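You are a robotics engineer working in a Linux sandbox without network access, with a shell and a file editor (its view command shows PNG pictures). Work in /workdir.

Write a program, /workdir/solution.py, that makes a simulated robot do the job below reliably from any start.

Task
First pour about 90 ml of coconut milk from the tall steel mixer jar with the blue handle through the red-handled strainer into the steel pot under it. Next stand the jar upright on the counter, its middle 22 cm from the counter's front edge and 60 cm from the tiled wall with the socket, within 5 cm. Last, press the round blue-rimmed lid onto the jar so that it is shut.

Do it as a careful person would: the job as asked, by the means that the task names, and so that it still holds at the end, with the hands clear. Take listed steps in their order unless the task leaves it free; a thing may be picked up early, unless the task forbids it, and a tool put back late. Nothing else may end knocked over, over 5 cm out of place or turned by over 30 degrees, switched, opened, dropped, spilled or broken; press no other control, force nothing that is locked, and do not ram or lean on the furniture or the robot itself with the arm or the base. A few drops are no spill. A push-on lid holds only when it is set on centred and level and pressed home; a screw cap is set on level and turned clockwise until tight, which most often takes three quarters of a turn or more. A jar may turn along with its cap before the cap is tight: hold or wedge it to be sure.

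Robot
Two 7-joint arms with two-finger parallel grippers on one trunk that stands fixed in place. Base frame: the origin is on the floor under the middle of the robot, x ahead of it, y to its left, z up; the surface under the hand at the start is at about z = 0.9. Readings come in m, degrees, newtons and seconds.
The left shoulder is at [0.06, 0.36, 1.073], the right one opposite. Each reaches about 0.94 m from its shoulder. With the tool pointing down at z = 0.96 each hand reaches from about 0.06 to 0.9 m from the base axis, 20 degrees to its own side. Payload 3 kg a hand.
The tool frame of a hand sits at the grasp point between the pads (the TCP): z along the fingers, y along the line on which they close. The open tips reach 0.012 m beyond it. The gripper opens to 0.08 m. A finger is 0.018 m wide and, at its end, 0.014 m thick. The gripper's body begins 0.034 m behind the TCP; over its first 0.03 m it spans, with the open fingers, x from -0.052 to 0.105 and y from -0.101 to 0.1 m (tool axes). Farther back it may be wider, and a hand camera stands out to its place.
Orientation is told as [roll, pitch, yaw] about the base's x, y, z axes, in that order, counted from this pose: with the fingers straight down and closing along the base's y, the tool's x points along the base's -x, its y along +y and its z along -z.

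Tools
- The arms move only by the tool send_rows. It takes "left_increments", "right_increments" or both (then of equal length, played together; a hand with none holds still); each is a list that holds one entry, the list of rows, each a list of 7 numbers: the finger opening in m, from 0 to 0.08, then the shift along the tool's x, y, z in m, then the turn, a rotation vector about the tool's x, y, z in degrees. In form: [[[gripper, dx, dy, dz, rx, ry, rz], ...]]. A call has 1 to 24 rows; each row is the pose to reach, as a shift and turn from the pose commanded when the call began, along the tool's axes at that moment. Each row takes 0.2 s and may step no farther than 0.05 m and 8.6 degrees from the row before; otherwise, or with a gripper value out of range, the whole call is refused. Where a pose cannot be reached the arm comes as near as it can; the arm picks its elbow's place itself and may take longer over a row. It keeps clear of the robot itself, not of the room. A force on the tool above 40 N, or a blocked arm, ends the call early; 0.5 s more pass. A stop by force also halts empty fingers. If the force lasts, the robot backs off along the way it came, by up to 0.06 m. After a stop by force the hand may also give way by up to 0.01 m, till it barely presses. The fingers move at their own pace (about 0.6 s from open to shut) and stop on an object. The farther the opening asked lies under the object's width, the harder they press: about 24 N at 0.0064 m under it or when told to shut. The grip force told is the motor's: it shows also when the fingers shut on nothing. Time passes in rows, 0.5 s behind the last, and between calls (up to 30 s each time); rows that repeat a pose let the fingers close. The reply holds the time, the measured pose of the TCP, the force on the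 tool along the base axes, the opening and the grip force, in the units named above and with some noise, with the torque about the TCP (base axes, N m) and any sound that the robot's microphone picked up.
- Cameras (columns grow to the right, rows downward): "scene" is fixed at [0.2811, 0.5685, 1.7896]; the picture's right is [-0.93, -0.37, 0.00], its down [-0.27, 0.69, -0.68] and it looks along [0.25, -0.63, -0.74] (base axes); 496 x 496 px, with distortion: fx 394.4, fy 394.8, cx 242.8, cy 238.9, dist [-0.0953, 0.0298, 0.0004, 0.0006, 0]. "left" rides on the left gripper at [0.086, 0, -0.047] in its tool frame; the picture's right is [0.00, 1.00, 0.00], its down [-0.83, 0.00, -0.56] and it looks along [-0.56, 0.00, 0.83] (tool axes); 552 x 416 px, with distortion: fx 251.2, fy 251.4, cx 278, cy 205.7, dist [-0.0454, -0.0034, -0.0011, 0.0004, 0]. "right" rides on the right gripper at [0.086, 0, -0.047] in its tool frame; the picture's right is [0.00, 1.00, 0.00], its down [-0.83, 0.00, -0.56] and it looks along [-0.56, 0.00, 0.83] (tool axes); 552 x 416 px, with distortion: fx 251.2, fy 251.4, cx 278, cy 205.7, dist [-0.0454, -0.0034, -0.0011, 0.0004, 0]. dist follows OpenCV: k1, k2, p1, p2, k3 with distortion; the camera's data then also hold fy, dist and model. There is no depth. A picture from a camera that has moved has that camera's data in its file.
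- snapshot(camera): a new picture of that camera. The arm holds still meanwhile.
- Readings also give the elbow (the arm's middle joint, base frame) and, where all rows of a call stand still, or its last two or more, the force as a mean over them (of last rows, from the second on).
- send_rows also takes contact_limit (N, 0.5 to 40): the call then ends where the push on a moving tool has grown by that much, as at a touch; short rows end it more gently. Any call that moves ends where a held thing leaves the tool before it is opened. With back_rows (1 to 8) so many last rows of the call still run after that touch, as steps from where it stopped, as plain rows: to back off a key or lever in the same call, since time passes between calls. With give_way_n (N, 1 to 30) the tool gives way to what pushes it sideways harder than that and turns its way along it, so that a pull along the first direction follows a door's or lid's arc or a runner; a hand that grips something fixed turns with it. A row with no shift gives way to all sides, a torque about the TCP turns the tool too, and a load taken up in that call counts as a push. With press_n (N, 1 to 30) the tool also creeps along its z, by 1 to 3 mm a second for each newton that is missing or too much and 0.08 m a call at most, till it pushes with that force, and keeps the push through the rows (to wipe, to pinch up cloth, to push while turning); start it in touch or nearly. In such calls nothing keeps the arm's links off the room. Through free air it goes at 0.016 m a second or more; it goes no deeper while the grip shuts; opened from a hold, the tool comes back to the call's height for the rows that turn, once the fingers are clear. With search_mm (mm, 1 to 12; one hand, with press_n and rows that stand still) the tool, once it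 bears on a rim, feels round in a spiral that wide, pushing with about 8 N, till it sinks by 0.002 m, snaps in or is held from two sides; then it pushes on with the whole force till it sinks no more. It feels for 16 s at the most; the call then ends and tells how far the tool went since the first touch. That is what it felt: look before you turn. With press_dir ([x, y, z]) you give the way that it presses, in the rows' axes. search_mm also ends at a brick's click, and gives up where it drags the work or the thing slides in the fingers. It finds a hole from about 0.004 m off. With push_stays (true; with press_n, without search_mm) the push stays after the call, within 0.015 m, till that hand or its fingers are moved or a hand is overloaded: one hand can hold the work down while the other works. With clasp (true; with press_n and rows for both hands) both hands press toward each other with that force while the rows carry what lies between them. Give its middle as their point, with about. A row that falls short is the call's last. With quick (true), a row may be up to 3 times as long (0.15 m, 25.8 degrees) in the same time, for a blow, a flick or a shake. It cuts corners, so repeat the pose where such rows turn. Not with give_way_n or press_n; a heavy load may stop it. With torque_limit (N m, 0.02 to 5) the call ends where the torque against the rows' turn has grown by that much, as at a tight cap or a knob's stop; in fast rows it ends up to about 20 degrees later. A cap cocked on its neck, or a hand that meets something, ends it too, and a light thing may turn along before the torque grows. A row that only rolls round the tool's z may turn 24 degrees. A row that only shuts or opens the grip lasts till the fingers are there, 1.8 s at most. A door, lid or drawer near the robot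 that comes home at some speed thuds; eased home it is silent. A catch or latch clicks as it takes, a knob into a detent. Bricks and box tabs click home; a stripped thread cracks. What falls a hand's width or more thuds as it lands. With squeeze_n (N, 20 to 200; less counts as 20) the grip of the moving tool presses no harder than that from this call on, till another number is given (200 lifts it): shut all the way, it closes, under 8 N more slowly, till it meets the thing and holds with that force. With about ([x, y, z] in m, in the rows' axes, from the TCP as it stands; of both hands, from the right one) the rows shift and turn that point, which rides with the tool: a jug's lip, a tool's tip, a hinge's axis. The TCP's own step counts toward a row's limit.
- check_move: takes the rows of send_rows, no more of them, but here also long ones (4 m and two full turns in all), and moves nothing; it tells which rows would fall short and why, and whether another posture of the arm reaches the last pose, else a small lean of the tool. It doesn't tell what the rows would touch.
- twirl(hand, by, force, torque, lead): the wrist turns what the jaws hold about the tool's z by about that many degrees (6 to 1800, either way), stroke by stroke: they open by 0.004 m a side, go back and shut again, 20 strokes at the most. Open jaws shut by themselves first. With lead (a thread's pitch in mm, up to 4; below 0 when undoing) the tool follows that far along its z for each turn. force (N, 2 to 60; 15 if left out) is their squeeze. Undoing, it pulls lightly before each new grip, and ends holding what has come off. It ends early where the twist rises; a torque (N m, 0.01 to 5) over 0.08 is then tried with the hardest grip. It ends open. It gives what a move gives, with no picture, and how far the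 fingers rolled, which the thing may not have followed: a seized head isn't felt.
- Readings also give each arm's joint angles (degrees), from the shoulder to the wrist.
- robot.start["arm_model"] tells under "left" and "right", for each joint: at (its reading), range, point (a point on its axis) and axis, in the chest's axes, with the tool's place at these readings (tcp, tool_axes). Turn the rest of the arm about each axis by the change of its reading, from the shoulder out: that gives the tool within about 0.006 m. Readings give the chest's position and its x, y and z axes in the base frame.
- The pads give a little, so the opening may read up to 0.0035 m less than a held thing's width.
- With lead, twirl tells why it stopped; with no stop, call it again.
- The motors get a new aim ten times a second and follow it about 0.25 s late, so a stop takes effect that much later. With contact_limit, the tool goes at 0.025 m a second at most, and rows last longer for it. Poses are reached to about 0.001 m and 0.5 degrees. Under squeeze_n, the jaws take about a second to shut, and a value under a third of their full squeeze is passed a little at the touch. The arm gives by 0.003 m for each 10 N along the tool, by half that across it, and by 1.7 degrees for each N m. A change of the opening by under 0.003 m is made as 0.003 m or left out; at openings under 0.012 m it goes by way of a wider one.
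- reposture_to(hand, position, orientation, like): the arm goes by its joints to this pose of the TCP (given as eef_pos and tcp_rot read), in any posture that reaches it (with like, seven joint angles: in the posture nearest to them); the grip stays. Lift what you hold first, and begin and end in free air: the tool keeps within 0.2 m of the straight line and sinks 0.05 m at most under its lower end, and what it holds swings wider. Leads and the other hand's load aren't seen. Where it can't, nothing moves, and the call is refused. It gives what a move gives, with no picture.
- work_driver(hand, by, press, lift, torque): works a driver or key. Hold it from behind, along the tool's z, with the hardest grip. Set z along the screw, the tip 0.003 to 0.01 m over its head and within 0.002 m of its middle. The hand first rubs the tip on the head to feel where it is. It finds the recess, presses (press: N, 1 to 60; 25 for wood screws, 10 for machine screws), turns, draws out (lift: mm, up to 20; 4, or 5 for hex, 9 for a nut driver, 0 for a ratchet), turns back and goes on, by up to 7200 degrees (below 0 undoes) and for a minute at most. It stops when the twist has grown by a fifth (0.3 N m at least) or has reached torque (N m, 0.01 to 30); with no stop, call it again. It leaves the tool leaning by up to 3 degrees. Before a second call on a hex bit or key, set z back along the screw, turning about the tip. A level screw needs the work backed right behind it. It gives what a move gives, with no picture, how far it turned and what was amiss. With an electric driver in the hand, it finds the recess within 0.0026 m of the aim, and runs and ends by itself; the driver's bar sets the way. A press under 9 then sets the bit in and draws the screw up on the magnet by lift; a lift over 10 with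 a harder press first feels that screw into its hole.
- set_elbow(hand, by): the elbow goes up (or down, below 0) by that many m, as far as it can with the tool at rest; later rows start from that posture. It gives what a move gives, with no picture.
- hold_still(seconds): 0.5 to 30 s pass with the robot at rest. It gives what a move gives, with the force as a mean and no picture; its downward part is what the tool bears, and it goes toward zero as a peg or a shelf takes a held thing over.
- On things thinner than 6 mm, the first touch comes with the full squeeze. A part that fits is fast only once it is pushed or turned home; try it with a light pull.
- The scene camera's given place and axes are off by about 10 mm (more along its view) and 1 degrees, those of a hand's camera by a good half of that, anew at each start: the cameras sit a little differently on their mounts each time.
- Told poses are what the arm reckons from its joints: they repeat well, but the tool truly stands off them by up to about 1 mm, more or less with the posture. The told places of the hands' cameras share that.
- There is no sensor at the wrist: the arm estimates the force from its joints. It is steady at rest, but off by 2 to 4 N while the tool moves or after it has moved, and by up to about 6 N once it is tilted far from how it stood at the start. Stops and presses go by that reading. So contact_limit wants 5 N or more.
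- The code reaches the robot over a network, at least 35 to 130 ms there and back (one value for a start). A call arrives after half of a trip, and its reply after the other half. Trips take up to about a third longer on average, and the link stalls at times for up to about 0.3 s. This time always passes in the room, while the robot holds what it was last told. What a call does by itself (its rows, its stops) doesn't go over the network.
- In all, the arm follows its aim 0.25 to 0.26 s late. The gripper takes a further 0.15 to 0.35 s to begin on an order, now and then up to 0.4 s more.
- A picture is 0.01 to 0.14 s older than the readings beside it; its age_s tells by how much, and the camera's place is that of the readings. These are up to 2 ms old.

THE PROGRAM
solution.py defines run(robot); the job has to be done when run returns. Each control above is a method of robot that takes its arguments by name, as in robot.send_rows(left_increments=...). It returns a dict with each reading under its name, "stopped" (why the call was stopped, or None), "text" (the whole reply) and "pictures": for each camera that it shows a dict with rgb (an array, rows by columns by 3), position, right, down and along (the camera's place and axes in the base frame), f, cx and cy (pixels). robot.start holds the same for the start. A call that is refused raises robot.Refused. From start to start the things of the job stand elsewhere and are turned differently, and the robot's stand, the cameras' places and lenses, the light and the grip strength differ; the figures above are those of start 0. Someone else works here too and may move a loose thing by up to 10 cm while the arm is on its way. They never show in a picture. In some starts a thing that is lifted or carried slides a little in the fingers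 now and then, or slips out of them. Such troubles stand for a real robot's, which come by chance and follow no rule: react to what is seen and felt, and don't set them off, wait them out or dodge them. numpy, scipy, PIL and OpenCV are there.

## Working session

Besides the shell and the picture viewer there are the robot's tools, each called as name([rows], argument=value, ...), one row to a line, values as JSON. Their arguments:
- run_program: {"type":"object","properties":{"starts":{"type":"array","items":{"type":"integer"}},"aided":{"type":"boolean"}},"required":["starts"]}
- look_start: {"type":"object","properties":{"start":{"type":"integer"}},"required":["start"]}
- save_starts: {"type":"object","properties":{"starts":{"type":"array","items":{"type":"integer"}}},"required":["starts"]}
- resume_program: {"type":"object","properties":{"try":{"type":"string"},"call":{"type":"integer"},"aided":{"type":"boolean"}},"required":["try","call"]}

Start 0 reads:
t: 0.0
left_eef_pos: [0.5715, 0.2302, 1.2524]
left_tcp_rot: [0.0, 0.0, 0.0]
left_contact_force: [0.0, 0.0, 0.0]
left_wrist_torque: [0.0, 0.0, 0.0]
left_opening: 0.08
left_finger_force: 0.1
left_joint angles: [5.4, -5.6, 8.3, 98.2, 0.8, 87.3, 13.6]
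left_elbow: [0.109, 0.3431, 1.3951]
right_eef_pos: [0.5784, -0.2221, 1.2951]
right_tcp_rot: [0.0, 0.1, -0.1]
right_contact_force: [0.0, 0.0, 0.0]
right_wrist_torque: [0.0, 0.0, 0.0]
right_opening: 0.08
right_finger_force: 0.0
right_joint angles: [9.0, -1.9, 5.8, 87.7, 0.2, 94.3, 14.8]
right_elbow: [0.1291, -0.3409, 1.392]
chest position: [-0.0, -0.0, 1.0731]
chest axes: [[1.0, -0.0002, 0.0], [0.0002, 1.0, 0.0], [0.0, 0.0, 1.0]]
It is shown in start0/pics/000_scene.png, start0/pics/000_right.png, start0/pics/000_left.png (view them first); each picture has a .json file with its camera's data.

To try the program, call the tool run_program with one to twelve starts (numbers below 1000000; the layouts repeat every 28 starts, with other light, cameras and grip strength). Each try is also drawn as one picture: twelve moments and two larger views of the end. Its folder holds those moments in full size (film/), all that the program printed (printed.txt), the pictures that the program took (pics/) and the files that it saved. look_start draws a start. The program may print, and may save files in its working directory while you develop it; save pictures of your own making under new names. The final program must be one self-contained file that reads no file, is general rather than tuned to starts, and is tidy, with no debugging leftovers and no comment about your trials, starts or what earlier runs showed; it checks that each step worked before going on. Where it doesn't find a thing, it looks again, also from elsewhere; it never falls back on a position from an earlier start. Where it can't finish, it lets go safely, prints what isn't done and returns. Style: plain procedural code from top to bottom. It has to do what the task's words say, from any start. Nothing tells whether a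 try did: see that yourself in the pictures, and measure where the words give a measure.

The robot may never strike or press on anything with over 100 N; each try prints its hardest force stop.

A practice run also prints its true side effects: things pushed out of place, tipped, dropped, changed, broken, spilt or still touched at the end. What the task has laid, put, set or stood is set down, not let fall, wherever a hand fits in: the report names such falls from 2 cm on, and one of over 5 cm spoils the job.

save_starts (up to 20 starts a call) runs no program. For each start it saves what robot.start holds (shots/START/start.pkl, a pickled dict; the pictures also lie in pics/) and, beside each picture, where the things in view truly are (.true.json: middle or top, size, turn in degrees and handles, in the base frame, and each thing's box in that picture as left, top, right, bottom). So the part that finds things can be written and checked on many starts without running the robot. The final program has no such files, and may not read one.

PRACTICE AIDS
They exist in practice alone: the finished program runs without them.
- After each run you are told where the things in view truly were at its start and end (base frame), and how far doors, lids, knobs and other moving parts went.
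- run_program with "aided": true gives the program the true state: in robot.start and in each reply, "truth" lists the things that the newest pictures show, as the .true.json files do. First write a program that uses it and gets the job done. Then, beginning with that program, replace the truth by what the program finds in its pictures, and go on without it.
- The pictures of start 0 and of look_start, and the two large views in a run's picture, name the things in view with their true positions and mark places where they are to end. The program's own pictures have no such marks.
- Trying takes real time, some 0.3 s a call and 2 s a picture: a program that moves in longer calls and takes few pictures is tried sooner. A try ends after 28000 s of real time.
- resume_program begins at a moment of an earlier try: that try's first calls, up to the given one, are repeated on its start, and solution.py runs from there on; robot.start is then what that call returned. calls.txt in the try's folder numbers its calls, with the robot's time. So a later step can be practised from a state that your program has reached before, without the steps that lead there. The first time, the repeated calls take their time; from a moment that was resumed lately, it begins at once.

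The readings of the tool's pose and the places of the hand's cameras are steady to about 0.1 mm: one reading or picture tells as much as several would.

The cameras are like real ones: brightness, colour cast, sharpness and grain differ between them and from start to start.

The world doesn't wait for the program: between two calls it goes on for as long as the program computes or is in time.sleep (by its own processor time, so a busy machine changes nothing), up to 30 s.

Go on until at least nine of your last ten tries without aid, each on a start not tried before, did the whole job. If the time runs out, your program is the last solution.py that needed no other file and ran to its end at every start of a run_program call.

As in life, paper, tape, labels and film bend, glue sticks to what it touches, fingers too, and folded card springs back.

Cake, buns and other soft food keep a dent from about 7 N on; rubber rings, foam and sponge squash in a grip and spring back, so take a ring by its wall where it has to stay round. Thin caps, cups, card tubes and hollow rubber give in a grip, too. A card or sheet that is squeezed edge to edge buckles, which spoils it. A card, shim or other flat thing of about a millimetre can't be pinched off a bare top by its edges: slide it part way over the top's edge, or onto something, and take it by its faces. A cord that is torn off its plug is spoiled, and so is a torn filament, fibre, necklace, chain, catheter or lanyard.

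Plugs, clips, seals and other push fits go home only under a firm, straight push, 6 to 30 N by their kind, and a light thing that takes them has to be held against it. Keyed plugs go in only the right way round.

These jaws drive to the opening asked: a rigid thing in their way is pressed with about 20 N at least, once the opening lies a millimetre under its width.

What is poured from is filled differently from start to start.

```bash
cd /workdir; ls -laR . | head -50; cat start0/pics/*.json; nproc; python3 -c "import sys, cv2, numpy, scipy; print(sys.version, cv2.__version__, numpy.__version__, scipy.__version__)"
```

```text
.:
total 16
drwxr-xr-x  4 agent agent 4096 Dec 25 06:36 .
drwxr-xr-x 22 root  root  4096 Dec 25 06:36 ..
drwxr-xr-x  2 agent agent 4096 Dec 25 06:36 pics
drwxr-xr-x  3 agent agent 4096 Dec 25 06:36 start0

./pics:
total 8
drwxr-xr-x 2 agent agent 4096 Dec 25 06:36 .
drwxr-xr-x 4 agent agent 4096 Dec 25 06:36 ..

./start0:
total 12
drwxr-xr-x 3 agent agent 4096 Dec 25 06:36 .
drwxr-xr-x 4 agent agent 4096 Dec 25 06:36 ..
drwxr-xr-x 2 agent agent 4096 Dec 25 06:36 pics

./start0/pics:
total 1096
drwxr-xr-x 2 agent agent   4096 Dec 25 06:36 .
drwxr-xr-x 3 agent agent   4096 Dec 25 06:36 ..
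-rw-r--r-- 1 agent agent    272 Jan  1  1970 000_left.json
-rw-r--r-- 1 agent agent 359712 Jan  1  1970 000_left.png
-rw-r--r-- 1 agent agent    277 Jan  1  1970 000_right.json
-rw-r--r-- 1 agent agent 326035 Jan  1  1970 000_right.png
-rw-r--r-- 1 agent agent    277 Jan  1  1970 000_scene.json
-rw-r--r-- 1 agent agent 412226 Jan  1  1970 000_scene.png
{"position": [0.4852, 0.23, 1.2991], "right": [-0.0, 1.0, -0.0002], "down": [0.8256, 0.0001, 0.5642], "along": [0.5642, -0.0002, -0.8256], "f": 251.2, "cx": 278.0, "cy": 205.7, "fy": 251.4, "dist": [-0.0454, -0.0034, -0.0011, 0.0004, 0], "model": "radial", "age_s": 0.044}{"position": [0.4931, -0.2219, 1.3413], "right": [0.0013, 1.0, -0.0003], "down": [0.8266, -0.0009, 0.5629], "along": [0.5629, -0.001, -0.8266], "f": 251.2, "cx": 278.0, "cy": 205.7, "fy": 251.4, "dist": [-0.0454, -0.0034, -0.0011, 0.0004, 0], "model": "radial", "age_s": 0.048}{"position": [0.2811, 0.5685, 1.7896], "right": [-0.9293, -0.3693, 0.0], "down": [-0.2722, 0.6851, -0.6757], "along": [0.2495, -0.6279, -0.7372], "f": 394.4, "cx": 242.8, "cy": 238.9, "fy": 394.8, "dist": [-0.0953, 0.0298, 0.0004, 0.0006, 0], "model": "radial", "age_s": 0.092}2
3.13.15 (main, Aug  5 2026, 12:25:43) [GCC 15.3.0] 4.12.0 2.3.5 1.16.1
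```

View /workdir/start0/pics/000_scene.png

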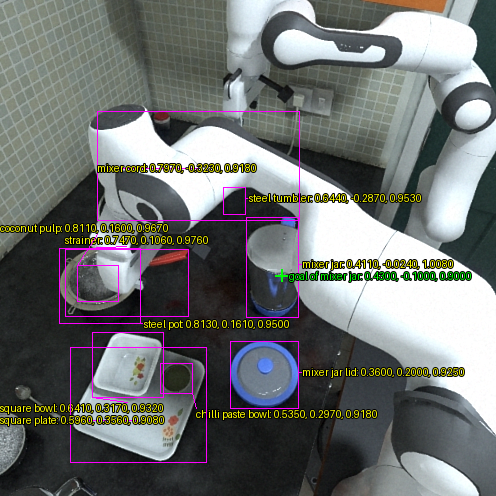

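View /workdir/start0/pics/000_right.png

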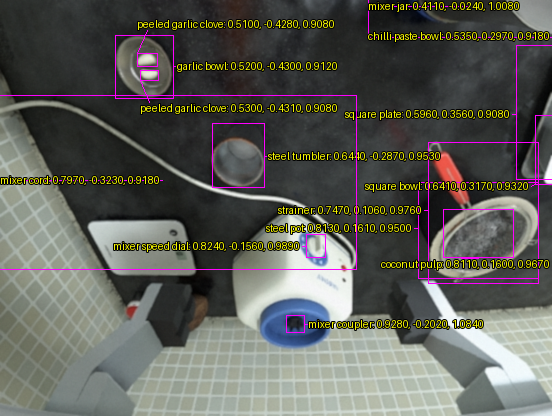

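View /workdir/start0/pics/000_left.png

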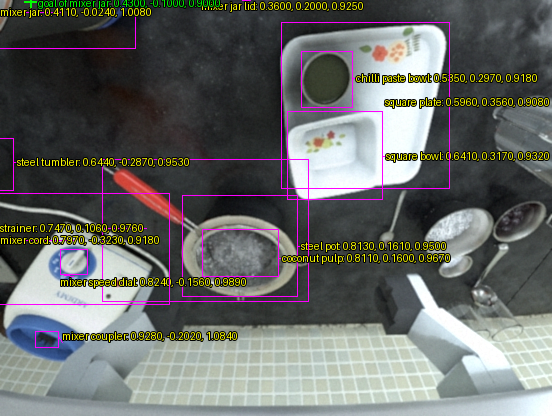

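save_starts(starts=[0,1,2,3,4,5,6,7,8,9,10,11,12,13])

```text
shots/0: start.pkl, pics/000_scene.true.json, pics/000_right.true.json, pics/000_left.true.json
shots/1: start.pkl, pics/000_scene.true.json, pics/000_right.true.json, pics/000_left.true.json
shots/2: start.pkl, pics/000_scene.true.json, pics/000_right.true.json, pics/000_left.true.json
shots/3: start.pkl, pics/000_scene.true.json, pics/000_right.true.json, pics/000_left.true.json
shots/4: start.pkl, pics/000_scene.true.json, pics/000_right.true.json, pics/000_left.true.json
shots/5: start.pkl, pics/000_scene.true.json, pics/000_right.true.json, pics/000_left.true.json
shots/6: start.pkl, pics/000_scene.true.json, pics/000_right.true.json, pics/000_left.true.json
shots/7: start.pkl, pics/000_scene.true.json, pics/000_right.true.json, pics/000_left.true.json
shots/8: start.pkl, pics/000_scene.true.json, pics/000_right.true.json, pics/000_left.true.json
shots/9: start.pkl, pics/000_scene.true.json, pics/000_right.true.json, pics/000_left.true.json
shots/10: start.pkl, pics/000_scene.true.json, pics/000_right.true.json, pics/000_left.true.json
shots/11: start.pkl, pics/000_scene.true.json, pics/000_right.true.json, pics/000_left.true.json
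shots/12: start.pkl, pics/000_scene.true.json, pics/000_right.true.json, pics/000_left.true.json
shots/13: start.pkl, pics/000_scene.true.json, pics/000_right.true.json, pics/000_left.true.json
```

```bash
cd /workdir; ls shots/0 shots/0/pics; cat shots/0/pics/000_scene.true.json; echo; python3 -c "
import pickle
s=pickle.load(open('shots/0/start.pkl','rb'))
for k,v in s.items():
    if k=='pictures':
        for c,p in v.items(): print(c,{a:(b if a!='rgb' else b.shape) for a,b in p.items()})
    else: print(k,v)
"
```

```text
shots/0:
pics
start.pkl

shots/0/pics:
000_left.json
000_left.png
000_left.true.json
000_right.json
000_right.png
000_right.true.json
000_scene.json
000_scene.png
000_scene.true.json
{"time_s": 0.0, "things": [{"name": "mixer jar", "centre": [0.411, -0.024, 1.008], "size": [0.194, 0.14, 0.215], "yaw": -84.0, "tilt": 0, "foot_top_z": [0.9, 1.115], "handles": [[0.419, -0.11, 1.039]], "box": [246, 217, 298, 317]}, {"name": "steel pot", "centre": [0.813, 0.161, 0.95], "size": [0.2, 0.2, 0.1], "yaw": -90.0, "tilt": 0, "foot_top_z": [0.9, 1.0], "box": [59, 248, 140, 323]}, {"name": "black granite counter", "top": [0.7, 0.1, 0.9], "size": [1.52, 0.9], "yaw": -90.0}, {"name": "square bowl", "centre": [0.641, 0.317, 0.932], "size": [0.135, 0.124, 0.057], "yaw": -79.0, "tilt": 0, "foot_top_z": [0.903, 0.96], "box": [92, 332, 163, 397]}, {"name": "strainer", "centre": [0.747, 0.106, 0.976], "size": [0.345, 0.18, 0.067], "yaw": -139.0, "tilt": 0, "foot_top_z": [0.942, 1.009], "box": [65, 249, 188, 316]}, {"name": "chilli paste bowl", "centre": [0.535, 0.297, 0.918], "size": [0.066, 0.063, 0.031], "yaw": -90.0, "tilt": 0, "foot_top_z": [0.903, 0.934], "box": [160, 363, 192, 393]}, {"name": "steel tumbler", "centre": [0.644, -0.287, 0.953], "size": [0.074, 0.074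, 0.105], "yaw": -90.0, "tilt": 0, "foot_top_z": [0.9, 1.005], "box": [223, 187, 245, 214]}, {"name": "square plate", "centre": [0.596, 0.356, 0.908], "size": [0.227, 0.239, 0.017], "yaw": -85.0, "tilt": 0, "foot_top_z": [0.9, 0.917], "box": [70, 347, 206, 462]}, {"name": "coconut pulp", "centre": [0.811, 0.16, 0.967], "corners": [[0.866, 0.18, 0.968], [0.793, 0.216, 0.968], [0.754, 0.161, 0.967], [0.802, 0.1, 0.975]], "top_z": 0.987, "box": [77, 265, 118, 301]}, {"name": "mixer jar lid", "centre": [0.36, 0.2, 0.925], "size": [0.156, 0.156, 0.05], "yaw": -90.0, "tilt": 0, "foot_top_z": [0.9, 0.95], "box": [230, 341, 298, 408]}, {"name": "mixer speed dial", "centre": [0.824, -0.156, 0.989], "handles": [[0.818, -0.151, 0.99]], "moves": "turns", "axis": [0.77, -0.62, -0.12], "pivot": [0.831, -0.162, 0.988], "now": -0.0, "shut_open": [0.0, 105.0]}, {"name": "mixer coupler", "centre": [0.928, -0.202, 1.084], "moves": "turns", "axis": [0.0, 0.0, 1.0], "pivot": [0.928, -0.202, 1.078], "now": -0.0, "shut_open": [0.0, 360.0]}, {"name": "peeled garlic clove", "centre": [0.53, -0.431, 0.908], "corners": [[0.534, -0.42, 0.907], [0.526, -0.42, 0.907], [0.524, -0.442, 0.909], [0.534, -0.44, 0.907]], "top_z": 0.914}, {"name": "garlic bowl", "centre": [0.52, -0.43, 0.912], "size": [0.08, 0.076, 0.023], "yaw": -90.0, "tilt": 0, "foot_top_z": [0.9, 0.923]}, {"name": "peeled garlic clove", "centre": [0.51, -0.428, 0.908], "corners": [[0.516, -0.44, 0.907], [0.514, -0.416, 0.909], [0.503, -0.42, 0.907], [0.508, -0.441, 0.907]], "top_z": 0.915}, {"name": "mixer cord", "centre": [0.797, -0.323, 0.918], "corners": [[1.093, -0.229, 0.904], [0.957, -0.043, 0.904], [0.56, -0.642, 0.928], [0.56, -0.662, 1.062]], "top_z": 1.08, "box": [97, 111, 299, 220]}]}
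stopped None
text t: 0.0
left_eef_pos: [0.5715, 0.2302, 1.2524]
left_tcp_rot: [0.0, 0.0, 0.0]
left_contact_force: [0.0, 0.0, 0.0]
left_wrist_torque: [0.0, 0.0, 0.0]
left_opening: 0.08
left_finger_force: 0.1
left_joint angles: [5.4, -5.6, 8.3, 98.2, 0.8, 87.3, 13.6]
left_elbow: [0.109, 0.3431, 1.3951]
right_eef_pos: [0.5784, -0.2221, 1.2951]
right_tcp_rot: [0.0, 0.1, -0.1]
right_contact_force: [0.0, 0.0, 0.0]
right_wrist_torque: [0.0, 0.0, 0.0]
right_opening: 0.08
right_finger_force: 0.0
right_joint angles: [9.0, -1.9, 5.8, 87.7, 0.2, 94.3, 14.8]
right_elbow: [0.1291, -0.3409, 1.392]
chest position: [-0.0, -0.0, 1.0731]
chest axes: [[1.0, -0.0002, 0.0], [0.0002, 1.0, 0.0], [0.0, 0.0, 1.0]]
t 0.0
left_eef_pos [0.5715, 0.2302, 1.2524]
left_tcp_rot [0.0, 0.0, 0.0]
left_contact_force [0.0, 0.0, 0.0]
left_wrist_torque [0.0, 0.0, 0.0]
left_opening 0.08
left_finger_force 0.1
left_joint angles [5.4, -5.6, 8.3, 98.2, 0.8, 87.3, 13.6]
left_elbow [0.109, 0.3431, 1.3951]
right_eef_pos [0.5784, -0.2221, 1.2951]
right_tcp_rot [0.0, 0.1, -0.1]
right_contact_force [0.0, 0.0, 0.0]
right_wrist_torque [0.0, 0.0, 0.0]
right_opening 0.08
right_finger_force 0.0
right_joint angles [9.0, -1.9, 5.8, 87.7, 0.2, 94.3, 14.8]
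right_elbow [0.1291, -0.3409, 1.392]
chest position [-0.0, -0.0, 1.0731]
chest axes [[1.0, -0.0002, 0.0], [0.0002, 1.0, 0.0], [0.0, 0.0, 1.0]]
scene {'position': array([0.2811, 0.5685, 1.7896]), 'right': array([-0.9293, -0.3693,  0.    ]), 'down': array([-0.2722,  0.6851, -0.6757]), 'along': array([ 0.2495, -0.6279, -0.7372]), 'f': 394.4, 'cx': 242.8, 'cy': 238.9, 'fy': 394.8, 'dist': array([-0.0953,  0.0298,  0.0004,  0.0006,  0.    ]), 'model': 'radial', 'age_s': 0.092, 'rgb': (496, 496, 3)}
right {'position': array([ 0.4931, -0.2219,  1.3413]), 'right': array([ 1.3e-03,  1.0e+00, -3.0e-04]), 'down': array([ 0.8266, -0.0009,  0.5629]), 'along': array([ 0.5629, -0.001 , -0.8266]), 'f': 251.2, 'cx': 278.0, 'cy': 205.7, 'fy': 251.4, 'dist': array([-0.0454, -0.0034, -0.0011,  0.0004,  0.    ]), 'model': 'radial', 'age_s': 0.048, 'rgb': (416, 552, 3)}
left {'position': array([0.4852, 0.23  , 1.2991]), 'right': array([-0.e+00,  1.e+00, -2.e-04]), 'down': array([8.256e-01, 1.000e-04, 5.642e-01]), 'along': array([ 5.642e-01, -2.000e-04, -8.256e-01]), 'f': 251.2, 'cx': 278.0, 'cy': 205.7, 'fy': 251.4, 'dist': array([-0.0454, -0.0034, -0.0011,  0.0004,  0.    ]), 'model': 'radial', 'age_s': 0.044, 'rgb': (416, 552, 3)}
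arm_model {'left': {'at': [5.36, -5.56, 8.3, 98.24, 0.82, 87.25, 13.61], 'range': [[-164.0, 164.0], [-99.0, 99.0], [-164.0, 164.0], [6.0, 174.0], [-164.0, 164.0], [-33.0, 179.0], [-209.0, 119.0]], 'point': [[0.06, 0.36, 0.0], [0.06, 0.36, 0.0], [0.0295, 0.3629, 0.3145], [0.1093, 0.3434, 0.3224], [0.4857, 0.2513, 0.3865], [0.4857, 0.2513, 0.3865], [0.5712, 0.2306, 0.2795]], 'axis': [[0.0, 0.0, -1.0], [0.0935, 0.9956, 0.0], [0.0965, -0.0091, -0.9953], [0.2355, 0.9718, 0.014], [-0.9709, 0.2346, 0.0477], [0.2349, 0.972, -0.0002], [-0.0002, 0.0003, 1.0]], 'slides': [False, False, False, False, False, False, False], 'tcp': [0.5712, 0.2305, 0.1795], 'tool_axes': [[-1.0, -0.0005, -0.0002], [-0.0005, 1.0, -0.0003], [0.0002, -0.0003, -1.0]]}, 'right': {'at': [9.0, -1.94, 5.75, 87.71, 0.18, 94.29, 14.82], 'range': [[-164.0, 164.0], [-99.0, 99.0], [-164.0, 164.0], [6.0, 174.0], [-164.0, 164.0], [-33.0, 179.0], [-209.0, 119.0]], 'point': [[0.06, -0.36, 0.0], [0.06, -0.36, 0.0], [0.0494, -0.3617, 0.3158], [0.1292, -0.3407, 0.3186], [0.4935, -0.2444, 0.4291], [0.4935, -0.2444, 0.4291], [0.5785, -0.222, 0.322]], 'axis': [[0.0, 0.0, 1.0], [-0.1564, 0.9877, 0.0], [-0.0335, -0.0053, 0.9994], [-0.2546, 0.9671, -0.0034], [0.9644, 0.2541, 0.0736], [-0.2548, 0.967, -0.0002], [-0.0011, -0.0005, -1.0]], 'slides': [False, False, False, False, False, False, False], 'tcp': [0.5784, -0.222, 0.222], 'tool_axes': [[-1.0, 0.001, 0.0011], [0.001, 1.0, -0.0005], [-0.0011, -0.0005, -1.0]]}}
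```

save_starts(starts=[14,15,16,17,18,19,20,21,22,23,24,25,26,27])

```text
shots/14: start.pkl, pics/000_scene.true.json, pics/000_right.true.json, pics/000_left.true.json
shots/15: start.pkl, pics/000_scene.true.json, pics/000_right.true.json, pics/000_left.true.json
shots/16: start.pkl, pics/000_scene.true.json, pics/000_right.true.json, pics/000_left.true.json
shots/17: start.pkl, pics/000_scene.true.json, pics/000_right.true.json, pics/000_left.true.json
shots/18: start.pkl, pics/000_scene.true.json, pics/000_right.true.json, pics/000_left.true.json
shots/19: start.pkl, pics/000_scene.true.json, pics/000_right.true.json, pics/000_left.true.json
shots/20: start.pkl, pics/000_scene.true.json, pics/000_right.true.json, pics/000_left.true.json
shots/21: start.pkl, pics/000_scene.true.json, pics/000_right.true.json, pics/000_left.true.json
shots/22: start.pkl, pics/000_scene.true.json, pics/000_right.true.json, pics/000_left.true.json
shots/23: start.pkl, pics/000_scene.true.json, pics/000_right.true.json, pics/000_left.true.json
shots/24: start.pkl, pics/000_scene.true.json, pics/000_right.true.json, pics/000_left.true.json
shots/25: start.pkl, pics/000_scene.true.json, pics/000_right.true.json, pics/000_left.true.json
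shots/26: start.pkl, pics/000_scene.true.json, pics/000_right.true.json, pics/000_left.true.json
shots/27: start.pkl, pics/000_scene.true.json, pics/000_right.true.json, pics/000_left.true.json
```

```bash
cd /workdir; mkdir -p dev; cat > dev/truth.py <<'E'
import json,glob,pickle,numpy as np
def truth(s):
    d={}
    for c in ('scene','left','right'):
        for t in json.load(open(f'/workdir/shots/{s}/pics/000_{c}.true.json'))['things']:
            d.setdefault(t['name'],t)
    return d
def start(s): return pickle.load(open(f'/workdir/shots/{s}/start.pkl','rb'))
E
cd dev; python3 -c "
from truth import *
names=set()
for s in range(28):
    d=truth(s); names|=set(d)
    st=start(s)
    print(s)
    for n in ('mixer jar','mixer jar lid','steel pot','strainer','black granite counter'):
        t=d.get(n)
        if t: print('   ',n,t.get('centre',t.get('top')),t['size'],t['yaw'],t.get('handles',''),t.get('foot_top_z',''))
    print('    cam',st['scene']['position'],st['left_eef_pos'],st['right_eef_pos'],st['chest position'])
print(names)
"
python3 -c "
from truth import *
from PIL import Image
for k,rng in enumerate([range(0,12),range(12,24),range(24,28)]):
    W=Image.new('RGB',(496*4,496*3))
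    for i,s in enumerate(rng):
        W.paste(Image.fromarray(start(s)['scene']['rgb']),(496*(i%4),496*(i//4)))
    W.save(f'/workdir/dev/scenes{k}.png')
"
```

```text
0
    mixer jar [0.411, -0.024, 1.008] [0.194, 0.14, 0.215] -84.0 [[0.419, -0.11, 1.039]] [0.9, 1.115]
    mixer jar lid [0.36, 0.2, 0.925] [0.156, 0.156, 0.05] -90.0  [0.9, 0.95]
    steel pot [0.813, 0.161, 0.95] [0.2, 0.2, 0.1] -90.0  [0.9, 1.0]
    strainer [0.747, 0.106, 0.976] [0.345, 0.18, 0.067] -139.0  [0.942, 1.009]
    black granite counter [0.7, 0.1, 0.9] [1.52, 0.9] -90.0  Traceback (most recent call last):
  File "<string>", line 11, in <module>
    print('    cam',st['scene']['position'],st['left_eef_pos'],st['right_eef_pos'],st['chest position'])
                    ~~^^^^^^^^^
KeyError: 'scene'
Traceback (most recent call last):
  File "<string>", line 7, in <module>
    W.paste(Image.fromarray(start(s)['scene']['rgb']),(496*(i%4),496*(i//4)))
                            ~~~~~~~~^^^^^^^^^
KeyError: 'scene'
```

```bash
cd /workdir/dev; python3 -c "
from truth import *
names=set()
for s in range(28):
    d=truth(s); names|=set(d)
    st=start(s)
    print(s)
    for n in ('mixer jar','mixer jar lid','steel pot','strainer','black granite counter'):
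        t=d.get(n)
        if t: print('   ',n,t.get('centre',t.get('top')),t['size'],t['yaw'],t.get('handles',''))
    print('    cam',st['pictures']['scene']['position'],st['left_eef_pos'],st['right_eef_pos'],st['chest position'])
print(names)
"
python3 -c "
from truth import *
from PIL import Image
for k,rng in enumerate([range(0,12),range(12,24),range(24,28)]):
    W=Image.new('RGB',(496*4,496*3))
    for i,s in enumerate(rng):
        W.paste(Image.fromarray(start(s)['pictures']['scene']['rgb']),(496*(i%4),496*(i//4)))
    W.save(f'/workdir/dev/scenes{k}.png')
"
```

```text
0
    mixer jar [0.411, -0.024, 1.008] [0.194, 0.14, 0.215] -84.0 [[0.419, -0.11, 1.039]]
    mixer jar lid [0.36, 0.2, 0.925] [0.156, 0.156, 0.05] -90.0 
    steel pot [0.813, 0.161, 0.95] [0.2, 0.2, 0.1] -90.0 
    strainer [0.747, 0.106, 0.976] [0.345, 0.18, 0.067] -139.0 
    black granite counter [0.7, 0.1, 0.9] [1.52, 0.9] -90.0 
    cam [0.2811 0.5685 1.7896] [0.5715, 0.2302, 1.2524] [0.5784, -0.2221, 1.2951] [-0.0, -0.0, 1.0731]
1
    mixer jar [0.42, -0.017, 1.008] [0.194, 0.14, 0.215] 162.0 [[0.337, 0.009, 1.039]]
    mixer jar lid [0.36, 0.2, 0.925] [0.156, 0.156, 0.05] -90.0 
    steel pot [0.813, 0.161, 0.95] [0.2, 0.2, 0.1] -90.0 
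    strainer [0.747, 0.106, 0.976] [0.345, 0.18, 0.067] -139.0 
    black granite counter [0.7, 0.1, 0.9] [1.52, 0.9] -90.0 
    cam [0.4245 0.1237 2.0182] [0.5189, 0.2783, 1.3267] [0.5489, -0.1372, 1.3063] [-0.0, 0.0001, 1.0728]
2
    mixer jar [0.429, -0.006, 1.008] [0.194, 0.14, 0.215] -109.0 [[0.401, -0.088, 1.039]]
    mixer jar lid [0.36, 0.2, 0.925] [0.156, 0.156, 0.05] -90.0 
    steel pot [0.813, 0.161, 0.95] [0.2, 0.2, 0.1] -90.0 
    strainer [0.747, 0.106, 0.976] [0.345, 0.18, 0.067] -139.0 
    black granite counter [0.7, 0.1, 0.9] [1.52, 0.9] -90.0 
    cam [0.3339 0.0346 2.0064] [0.5212, 0.2377, 1.2641] [0.5439, -0.2006, 1.2599] [0.0, -0.0, 1.0732]
3
    mixer jar [0.477, -0.005, 1.008] [0.194, 0.14, 0.215] 165.0 [[0.393, 0.018, 1.039]]
    mixer jar lid [0.41, 0.2, 0.925] [0.156, 0.156, 0.05] -90.0 
    steel pot [0.863, 0.161, 0.95] [0.2, 0.2, 0.1] -90.0 
    black granite counter [0.75, 0.1, 0.9] [1.52, 0.9] -90.0 
    cam [ 1.0032 -0.3712  1.7604] [0.4643, 0.2728, 1.3352] [0.5538, -0.1365, 1.2658] [0.0, 0.0001, 1.073]
4
    mixer jar [0.423, -0.017, 1.008] [0.194, 0.14, 0.215] -158.0 [[0.342, -0.05, 1.039]]
    mixer jar lid [0.36, 0.2, 0.925] [0.156, 0.156, 0.05] -90.0 
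    steel pot [0.813, 0.161, 0.95] [0.2, 0.2, 0.1] -90.0 
    strainer [0.747, 0.106, 0.976] [0.345, 0.18, 0.067] -139.0 
    black granite counter [0.7, 0.1, 0.9] [1.52, 0.9] -90.0 
    cam [1.0194 0.0447 1.8597] [0.4652, 0.2511, 1.2657] [0.4696, -0.1202, 1.3251] [0.0001, -0.0, 1.073]
5
    mixer jar [0.393, 0.017, 1.008] [0.194, 0.14, 0.215] -171.0 [[0.307, 0.003, 1.039]]
    mixer jar lid [0.36, 0.2, 0.925] [0.156, 0.156, 0.05] -90.0 
    steel pot [0.813, 0.161, 0.95] [0.2, 0.2, 0.1] -90.0 
    strainer [0.747, 0.106, 0.976] [0.345, 0.18, 0.067] -139.0 
    black granite counter [0.7, 0.1, 0.9] [1.52, 0.9] -90.0 
    cam [ 0.2288 -0.0359  1.9734] [0.5466, 0.2458, 1.2783] [0.5767, -0.1871, 1.2761] [0.0001, 0.0001, 1.073]
6
    mixer jar [0.411, 0.009, 1.008] [0.194, 0.14, 0.215] -90.0 [[0.411, -0.078, 1.039]]
    mixer jar lid [0.36, 0.25, 0.925] [0.156, 0.156, 0.05] -90.0 
    steel pot [0.813, 0.211, 0.95] [0.2, 0.2, 0.1] -90.0 
    strainer [0.747, 0.156, 0.976] [0.345, 0.18, 0.067] -139.0 
    black granite counter [0.7, 0.15, 0.9] [1.52, 0.9] -90.0 
    cam [0.1766 0.8042 2.0959] [0.4695, 0.2937, 1.2827] [0.5422, -0.0924, 1.3082] [-0.0001, -0.0, 1.0729]
7
    mixer jar [0.388, 0.01, 1.008] [0.194, 0.14, 0.215] -160.0 [[0.306, -0.02, 1.039]]
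    mixer jar lid [0.36, 0.2, 0.925] [0.156, 0.156, 0.05] -90.0 
    steel pot [0.813, 0.161, 0.95] [0.2, 0.2, 0.1] -90.0 
    strainer [0.747, 0.106, 0.976] [0.345, 0.18, 0.067] -139.0 
    black granite counter [0.7, 0.1, 0.9] [1.52, 0.9] -90.0 
    cam [0.4407 0.1229 2.018 ] [0.5655, 0.2738, 1.2475] [0.5786, -0.1678, 1.2834] [-0.0001, 0.0001, 1.0727]
8
    mixer jar [0.413, 0.06, 1.008] [0.194, 0.14, 0.215] -17.0 [[0.496, 0.035, 1.039]]
    steel pot [0.813, 0.211, 0.95] [0.2, 0.2, 0.1] -90.0 
    black granite counter [0.7, 0.15, 0.9] [1.52, 0.9] -90.0 
    cam [0.2497 0.0553 1.9788] [0.5061, 0.335, 1.3412] [0.5115, -0.1202, 1.2617] [0.0001, 0.0001, 1.073]
9
    mixer jar [0.404, 0.002, 1.008] [0.194, 0.14, 0.215] -171.0 [[0.319, -0.013, 1.039]]
    mixer jar lid [0.36, 0.2, 0.925] [0.156, 0.156, 0.05] -90.0 
    steel pot [0.813, 0.161, 0.95] [0.2, 0.2, 0.1] -90.0 
    black granite counter [0.7, 0.1, 0.9] [1.52, 0.9] -90.0 
    cam [0.9544 0.3163 1.8414] [0.4434, 0.2665, 1.3039] [0.5987, -0.2506, 1.2952] [-0.0001, 0.0001, 1.0729]
10
    mixer jar [0.444, 0.013, 1.008] [0.194, 0.14, 0.215] -92.0 [[0.441, -0.074, 1.039]]
    mixer jar lid [0.41, 0.25, 0.925] [0.156, 0.156, 0.05] -90.0 
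    steel pot [0.863, 0.211, 0.95] [0.2, 0.2, 0.1] -90.0 
    black granite counter [0.75, 0.15, 0.9] [1.52, 0.9] -90.0 
    cam [ 0.3099 -0.0407  1.9799] [0.4581, 0.3165, 1.2838] [0.5321, -0.1765, 1.3371] [-0.0, -0.0002, 1.0729]
11
    mixer jar [0.409, -0.02, 1.008] [0.194, 0.14, 0.215] -53.0 [[0.462, -0.089, 1.039]]
    mixer jar lid [0.36, 0.2, 0.925] [0.156, 0.156, 0.05] -90.0 
    steel pot [0.813, 0.161, 0.95] [0.2, 0.2, 0.1] -90.0 
    strainer [0.747, 0.106, 0.976] [0.345, 0.18, 0.067] -139.0 
    black granite counter [0.7, 0.1, 0.9] [1.52, 0.9] -90.0 
    cam [0.4463 0.7295 2.1501] [0.5697, 0.2689, 1.2621] [0.499, -0.2159, 1.2945] [-0.0, 0.0001, 1.0729]
12
    mixer jar [0.417, 0.003, 1.008] [0.194, 0.14, 0.215] -166.0 [[0.333, -0.019, 1.039]]
    steel pot [0.813, 0.161, 0.95] [0.2, 0.2, 0.1] -90.0 
    strainer [0.747, 0.106, 0.976] [0.345, 0.18, 0.067] -139.0 
    black granite counter [0.7, 0.1, 0.9] [1.52, 0.9] -90.0 
    cam [0.7584 0.1157 1.9874] [0.5924, 0.3088, 1.3272] [0.5504, -0.1581, 1.2787] [-0.0001, 0.0, 1.073]
13
    mixer jar [0.41, -0.022, 1.008] [0.194, 0.14, 0.215] -109.0 [[0.381, -0.104, 1.039]]
    mixer jar lid [0.36, 0.2, 0.925] [0.156, 0.156, 0.05] -90.0 
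    steel pot [0.813, 0.161, 0.95] [0.2, 0.2, 0.1] -90.0 
    strainer [0.747, 0.106, 0.976] [0.345, 0.18, 0.067] -139.0 
    black granite counter [0.7, 0.1, 0.9] [1.52, 0.9] -90.0 
    cam [1.0302 0.2064 1.8373] [0.5329, 0.2737, 1.3085] [0.4626, -0.1466, 1.3209] [0.0002, 0.0, 1.0729]
14
    mixer jar [0.391, -0.028, 1.008] [0.194, 0.14, 0.215] -73.0 [[0.417, -0.111, 1.039]]
    mixer jar lid [0.36, 0.2, 0.925] [0.156, 0.156, 0.05] -90.0 
    steel pot [0.813, 0.161, 0.95] [0.2, 0.2, 0.1] -90.0 
    strainer [0.747, 0.106, 0.976] [0.345, 0.18, 0.067] -139.0 
    black granite counter [0.7, 0.1, 0.9] [1.52, 0.9] -90.0 
    cam [0.5752 0.1111 2.0192] [0.4626, 0.2325, 1.2787] [0.5617, -0.1964, 1.3183] [0.0001, -0.0001, 1.0731]
15
    mixer jar [0.428, -0.021, 1.008] [0.194, 0.14, 0.215] 172.0 [[0.342, -0.009, 1.039]]
    mixer jar lid [0.36, 0.2, 0.925] [0.156, 0.156, 0.05] -90.0 
    steel pot [0.813, 0.161, 0.95] [0.2, 0.2, 0.1] -90.0 
    strainer [0.747, 0.106, 0.976] [0.345, 0.18, 0.067] -139.0 
    black granite counter [0.7, 0.1, 0.9] [1.52, 0.9] -90.0 
    cam [ 1.0078 -0.1411  1.8425] [0.4776, 0.2376, 1.266] [0.5521, -0.1616, 1.2667] [-0.0001, -0.0, 1.073]
16
    mixer jar [0.416, 0.011, 1.008] [0.194, 0.14, 0.215] -72.0 [[0.443, -0.071, 1.039]]
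    mixer jar lid [0.36, 0.25, 0.925] [0.156, 0.156, 0.05] -90.0 
    steel pot [0.813, 0.211, 0.95] [0.2, 0.2, 0.1] -90.0 
    strainer [0.747, 0.156, 0.976] [0.345, 0.18, 0.067] -139.0 
    black granite counter [0.7, 0.15, 0.9] [1.52, 0.9] -90.0 
    cam [0.2306 0.0719 1.9741] [0.5362, 0.3353, 1.2719] [0.4732, -0.1062, 1.2852] [-0.0001, 0.0, 1.0731]
17
    mixer jar [0.425, -0.023, 1.008] [0.194, 0.14, 0.215] -115.0 [[0.388, -0.102, 1.039]]
    mixer jar lid [0.36, 0.2, 0.925] [0.156, 0.156, 0.05] -90.0 
    steel pot [0.813, 0.161, 0.95] [0.2, 0.2, 0.1] -90.0 
    black granite counter [0.7, 0.1, 0.9] [1.52, 0.9] -90.0 
    cam [ 0.7556 -0.0489  1.9959] [0.4317, 0.2219, 1.354] [0.5832, -0.2542, 1.2715] [-0.0, -0.0, 1.0731]
18
    mixer jar [0.455, 0.045, 1.008] [0.194, 0.14, 0.215] -96.0 [[0.446, -0.042, 1.039]]
    mixer jar lid [0.36, 0.25, 0.925] [0.156, 0.156, 0.05] -90.0 
    steel pot [0.813, 0.211, 0.95] [0.2, 0.2, 0.1] -90.0 
    strainer [0.747, 0.156, 0.976] [0.345, 0.18, 0.067] -139.0 
    black granite counter [0.7, 0.15, 0.9] [1.52, 0.9] -90.0 
    cam [0.2631 0.1248 1.985 ] [0.6115, 0.3336, 1.2532] [0.4675, -0.129, 1.2938] [0.0, 0.0001, 1.073]
19
    mixer jar [0.429, -0.1, 1.008] [0.194, 0.14, 0.215] 0.0 [[0.516, -0.1, 1.039]]
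    mixer jar lid [0.36, 0.1, 0.925] [0.156, 0.156, 0.05] -90.0 
    steel pot [0.813, 0.061, 0.95] [0.2, 0.2, 0.1] -90.0 
    black granite counter [0.7, 0.0, 0.9] [1.52, 0.9] -90.0 
    cam [ 0.7581 -0.2242  1.9709] [0.4715, 0.1135, 1.3397] [0.4621, -0.2393, 1.2484] [-0.0, -0.0001, 1.0727]
20
    mixer jar [0.452, 0.036, 1.008] [0.194, 0.14, 0.215] 30.0 [[0.527, 0.08, 1.039]]
    mixer jar lid [0.41, 0.25, 0.925] [0.156, 0.156, 0.05] -90.0 
    steel pot [0.863, 0.211, 0.95] [0.2, 0.2, 0.1] -90.0 
    black granite counter [0.75, 0.15, 0.9] [1.52, 0.9] -90.0 
    cam [0.6712 0.1409 2.0195] [0.4306, 0.3294, 1.3296] [0.4765, -0.0898, 1.3461] [-0.0, -0.0001, 1.0731]
21
    mixer jar [0.407, 0.07, 1.008] [0.194, 0.14, 0.215] 12.0 [[0.492, 0.089, 1.039]]
    mixer jar lid [0.36, 0.25, 0.925] [0.156, 0.156, 0.05] -90.0 
    steel pot [0.813, 0.211, 0.95] [0.2, 0.2, 0.1] -90.0 
    black granite counter [0.7, 0.15, 0.9] [1.52, 0.9] -90.0 
    cam [0.1931 0.0788 1.9599] [0.4077, 0.3366, 1.2775] [0.5492, -0.1481, 1.2658] [-0.0, -0.0001, 1.0729]
22
    mixer jar [0.472, 0.046, 1.008] [0.194, 0.14, 0.215] 32.0 [[0.546, 0.093, 1.039]]
    mixer jar lid [0.41, 0.25, 0.925] [0.156, 0.156, 0.05] -90.0 
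    steel pot [0.863, 0.211, 0.95] [0.2, 0.2, 0.1] -90.0 
    black granite counter [0.75, 0.15, 0.9] [1.52, 0.9] -90.0 
    cam [0.8182 0.0167 1.9775] [0.491, 0.3574, 1.2849] [0.4737, -0.1049, 1.314] [-0.0, -0.0, 1.073]
23
    mixer jar [0.39, 0.007, 1.008] [0.194, 0.14, 0.215] -74.0 [[0.413, -0.077, 1.039]]
    mixer jar lid [0.36, 0.25, 0.925] [0.156, 0.156, 0.05] -90.0 
    steel pot [0.813, 0.211, 0.95] [0.2, 0.2, 0.1] -90.0 
    strainer [0.747, 0.156, 0.976] [0.345, 0.18, 0.067] -139.0 
    black granite counter [0.7, 0.15, 0.9] [1.52, 0.9] -90.0 
    cam [ 0.7819 -0.0777  1.9603] [0.5582, 0.2917, 1.3124] [0.4772, -0.0865, 1.3392] [0.0001, -0.0, 1.0731]
24
    mixer jar [0.409, -0.016, 1.008] [0.194, 0.14, 0.215] -97.0 [[0.399, -0.102, 1.039]]
    steel pot [0.813, 0.161, 0.95] [0.2, 0.2, 0.1] -90.0 
    strainer [0.747, 0.106, 0.976] [0.345, 0.18, 0.067] -139.0 
    black granite counter [0.7, 0.1, 0.9] [1.52, 0.9] -90.0 
    cam [0.3502 0.0161 2.0129] [0.5887, 0.2732, 1.3238] [0.5936, -0.2507, 1.2679] [0.0, -0.0001, 1.0729]
25
    mixer jar [0.419, -0.02, 1.008] [0.194, 0.14, 0.215] -87.0 [[0.423, -0.107, 1.039]]
    mixer jar lid [0.36, 0.2, 0.925] [0.156, 0.156, 0.05] -90.0 
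    steel pot [0.813, 0.161, 0.95] [0.2, 0.2, 0.1] -90.0 
    black granite counter [0.7, 0.1, 0.9] [1.52, 0.9] -90.0 
    cam [0.1023 0.6582 2.125 ] [0.4954, 0.2031, 1.3405] [0.5166, -0.1712, 1.2918] [0.0001, -0.0001, 1.073]
26
    mixer jar [0.419, -0.025, 1.008] [0.194, 0.14, 0.215] -6.0 [[0.505, -0.034, 1.039]]
    mixer jar lid [0.36, 0.2, 0.925] [0.156, 0.156, 0.05] -90.0 
    steel pot [0.813, 0.161, 0.95] [0.2, 0.2, 0.1] -90.0 
    strainer [0.747, 0.106, 0.976] [0.345, 0.18, 0.067] -139.0 
    black granite counter [0.7, 0.1, 0.9] [1.52, 0.9] -90.0 
    cam [0.6403 0.0232 2.0137] [0.5481, 0.312, 1.2526] [0.5112, -0.1878, 1.2537] [-0.0, 0.0001, 1.0731]
27
    mixer jar [0.397, -0.049, 1.008] [0.194, 0.14, 0.215] -62.0 [[0.438, -0.126, 1.039]]
    mixer jar lid [0.36, 0.2, 0.925] [0.156, 0.156, 0.05] -90.0 
    steel pot [0.813, 0.161, 0.95] [0.2, 0.2, 0.1] -90.0 
    strainer [0.747, 0.106, 0.976] [0.345, 0.18, 0.067] -139.0 
    black granite counter [0.7, 0.1, 0.9] [1.52, 0.9] -90.0 
    cam [0.6089 0.1199 2.0155] [0.5014, 0.2384, 1.3258] [0.506, -0.1896, 1.2654] [-0.0, 0.0002, 1.0731]
{'square bowl', 'mixer jar lid', 'jar safety pin', 'measuring jug', 'mixer reset button', 'square plate', 'mixer cord', 'mixer jar', 'steel pot', 'coconut pulp', 'chilli paste bowl', 'peeled garlic clove', 'mixer grinder', 'teaspoon', 'mixer speed dial', 'strainer', 'mixer coupler', 'steel tumbler', 'garlic bowl', 'black granite counter'}
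```

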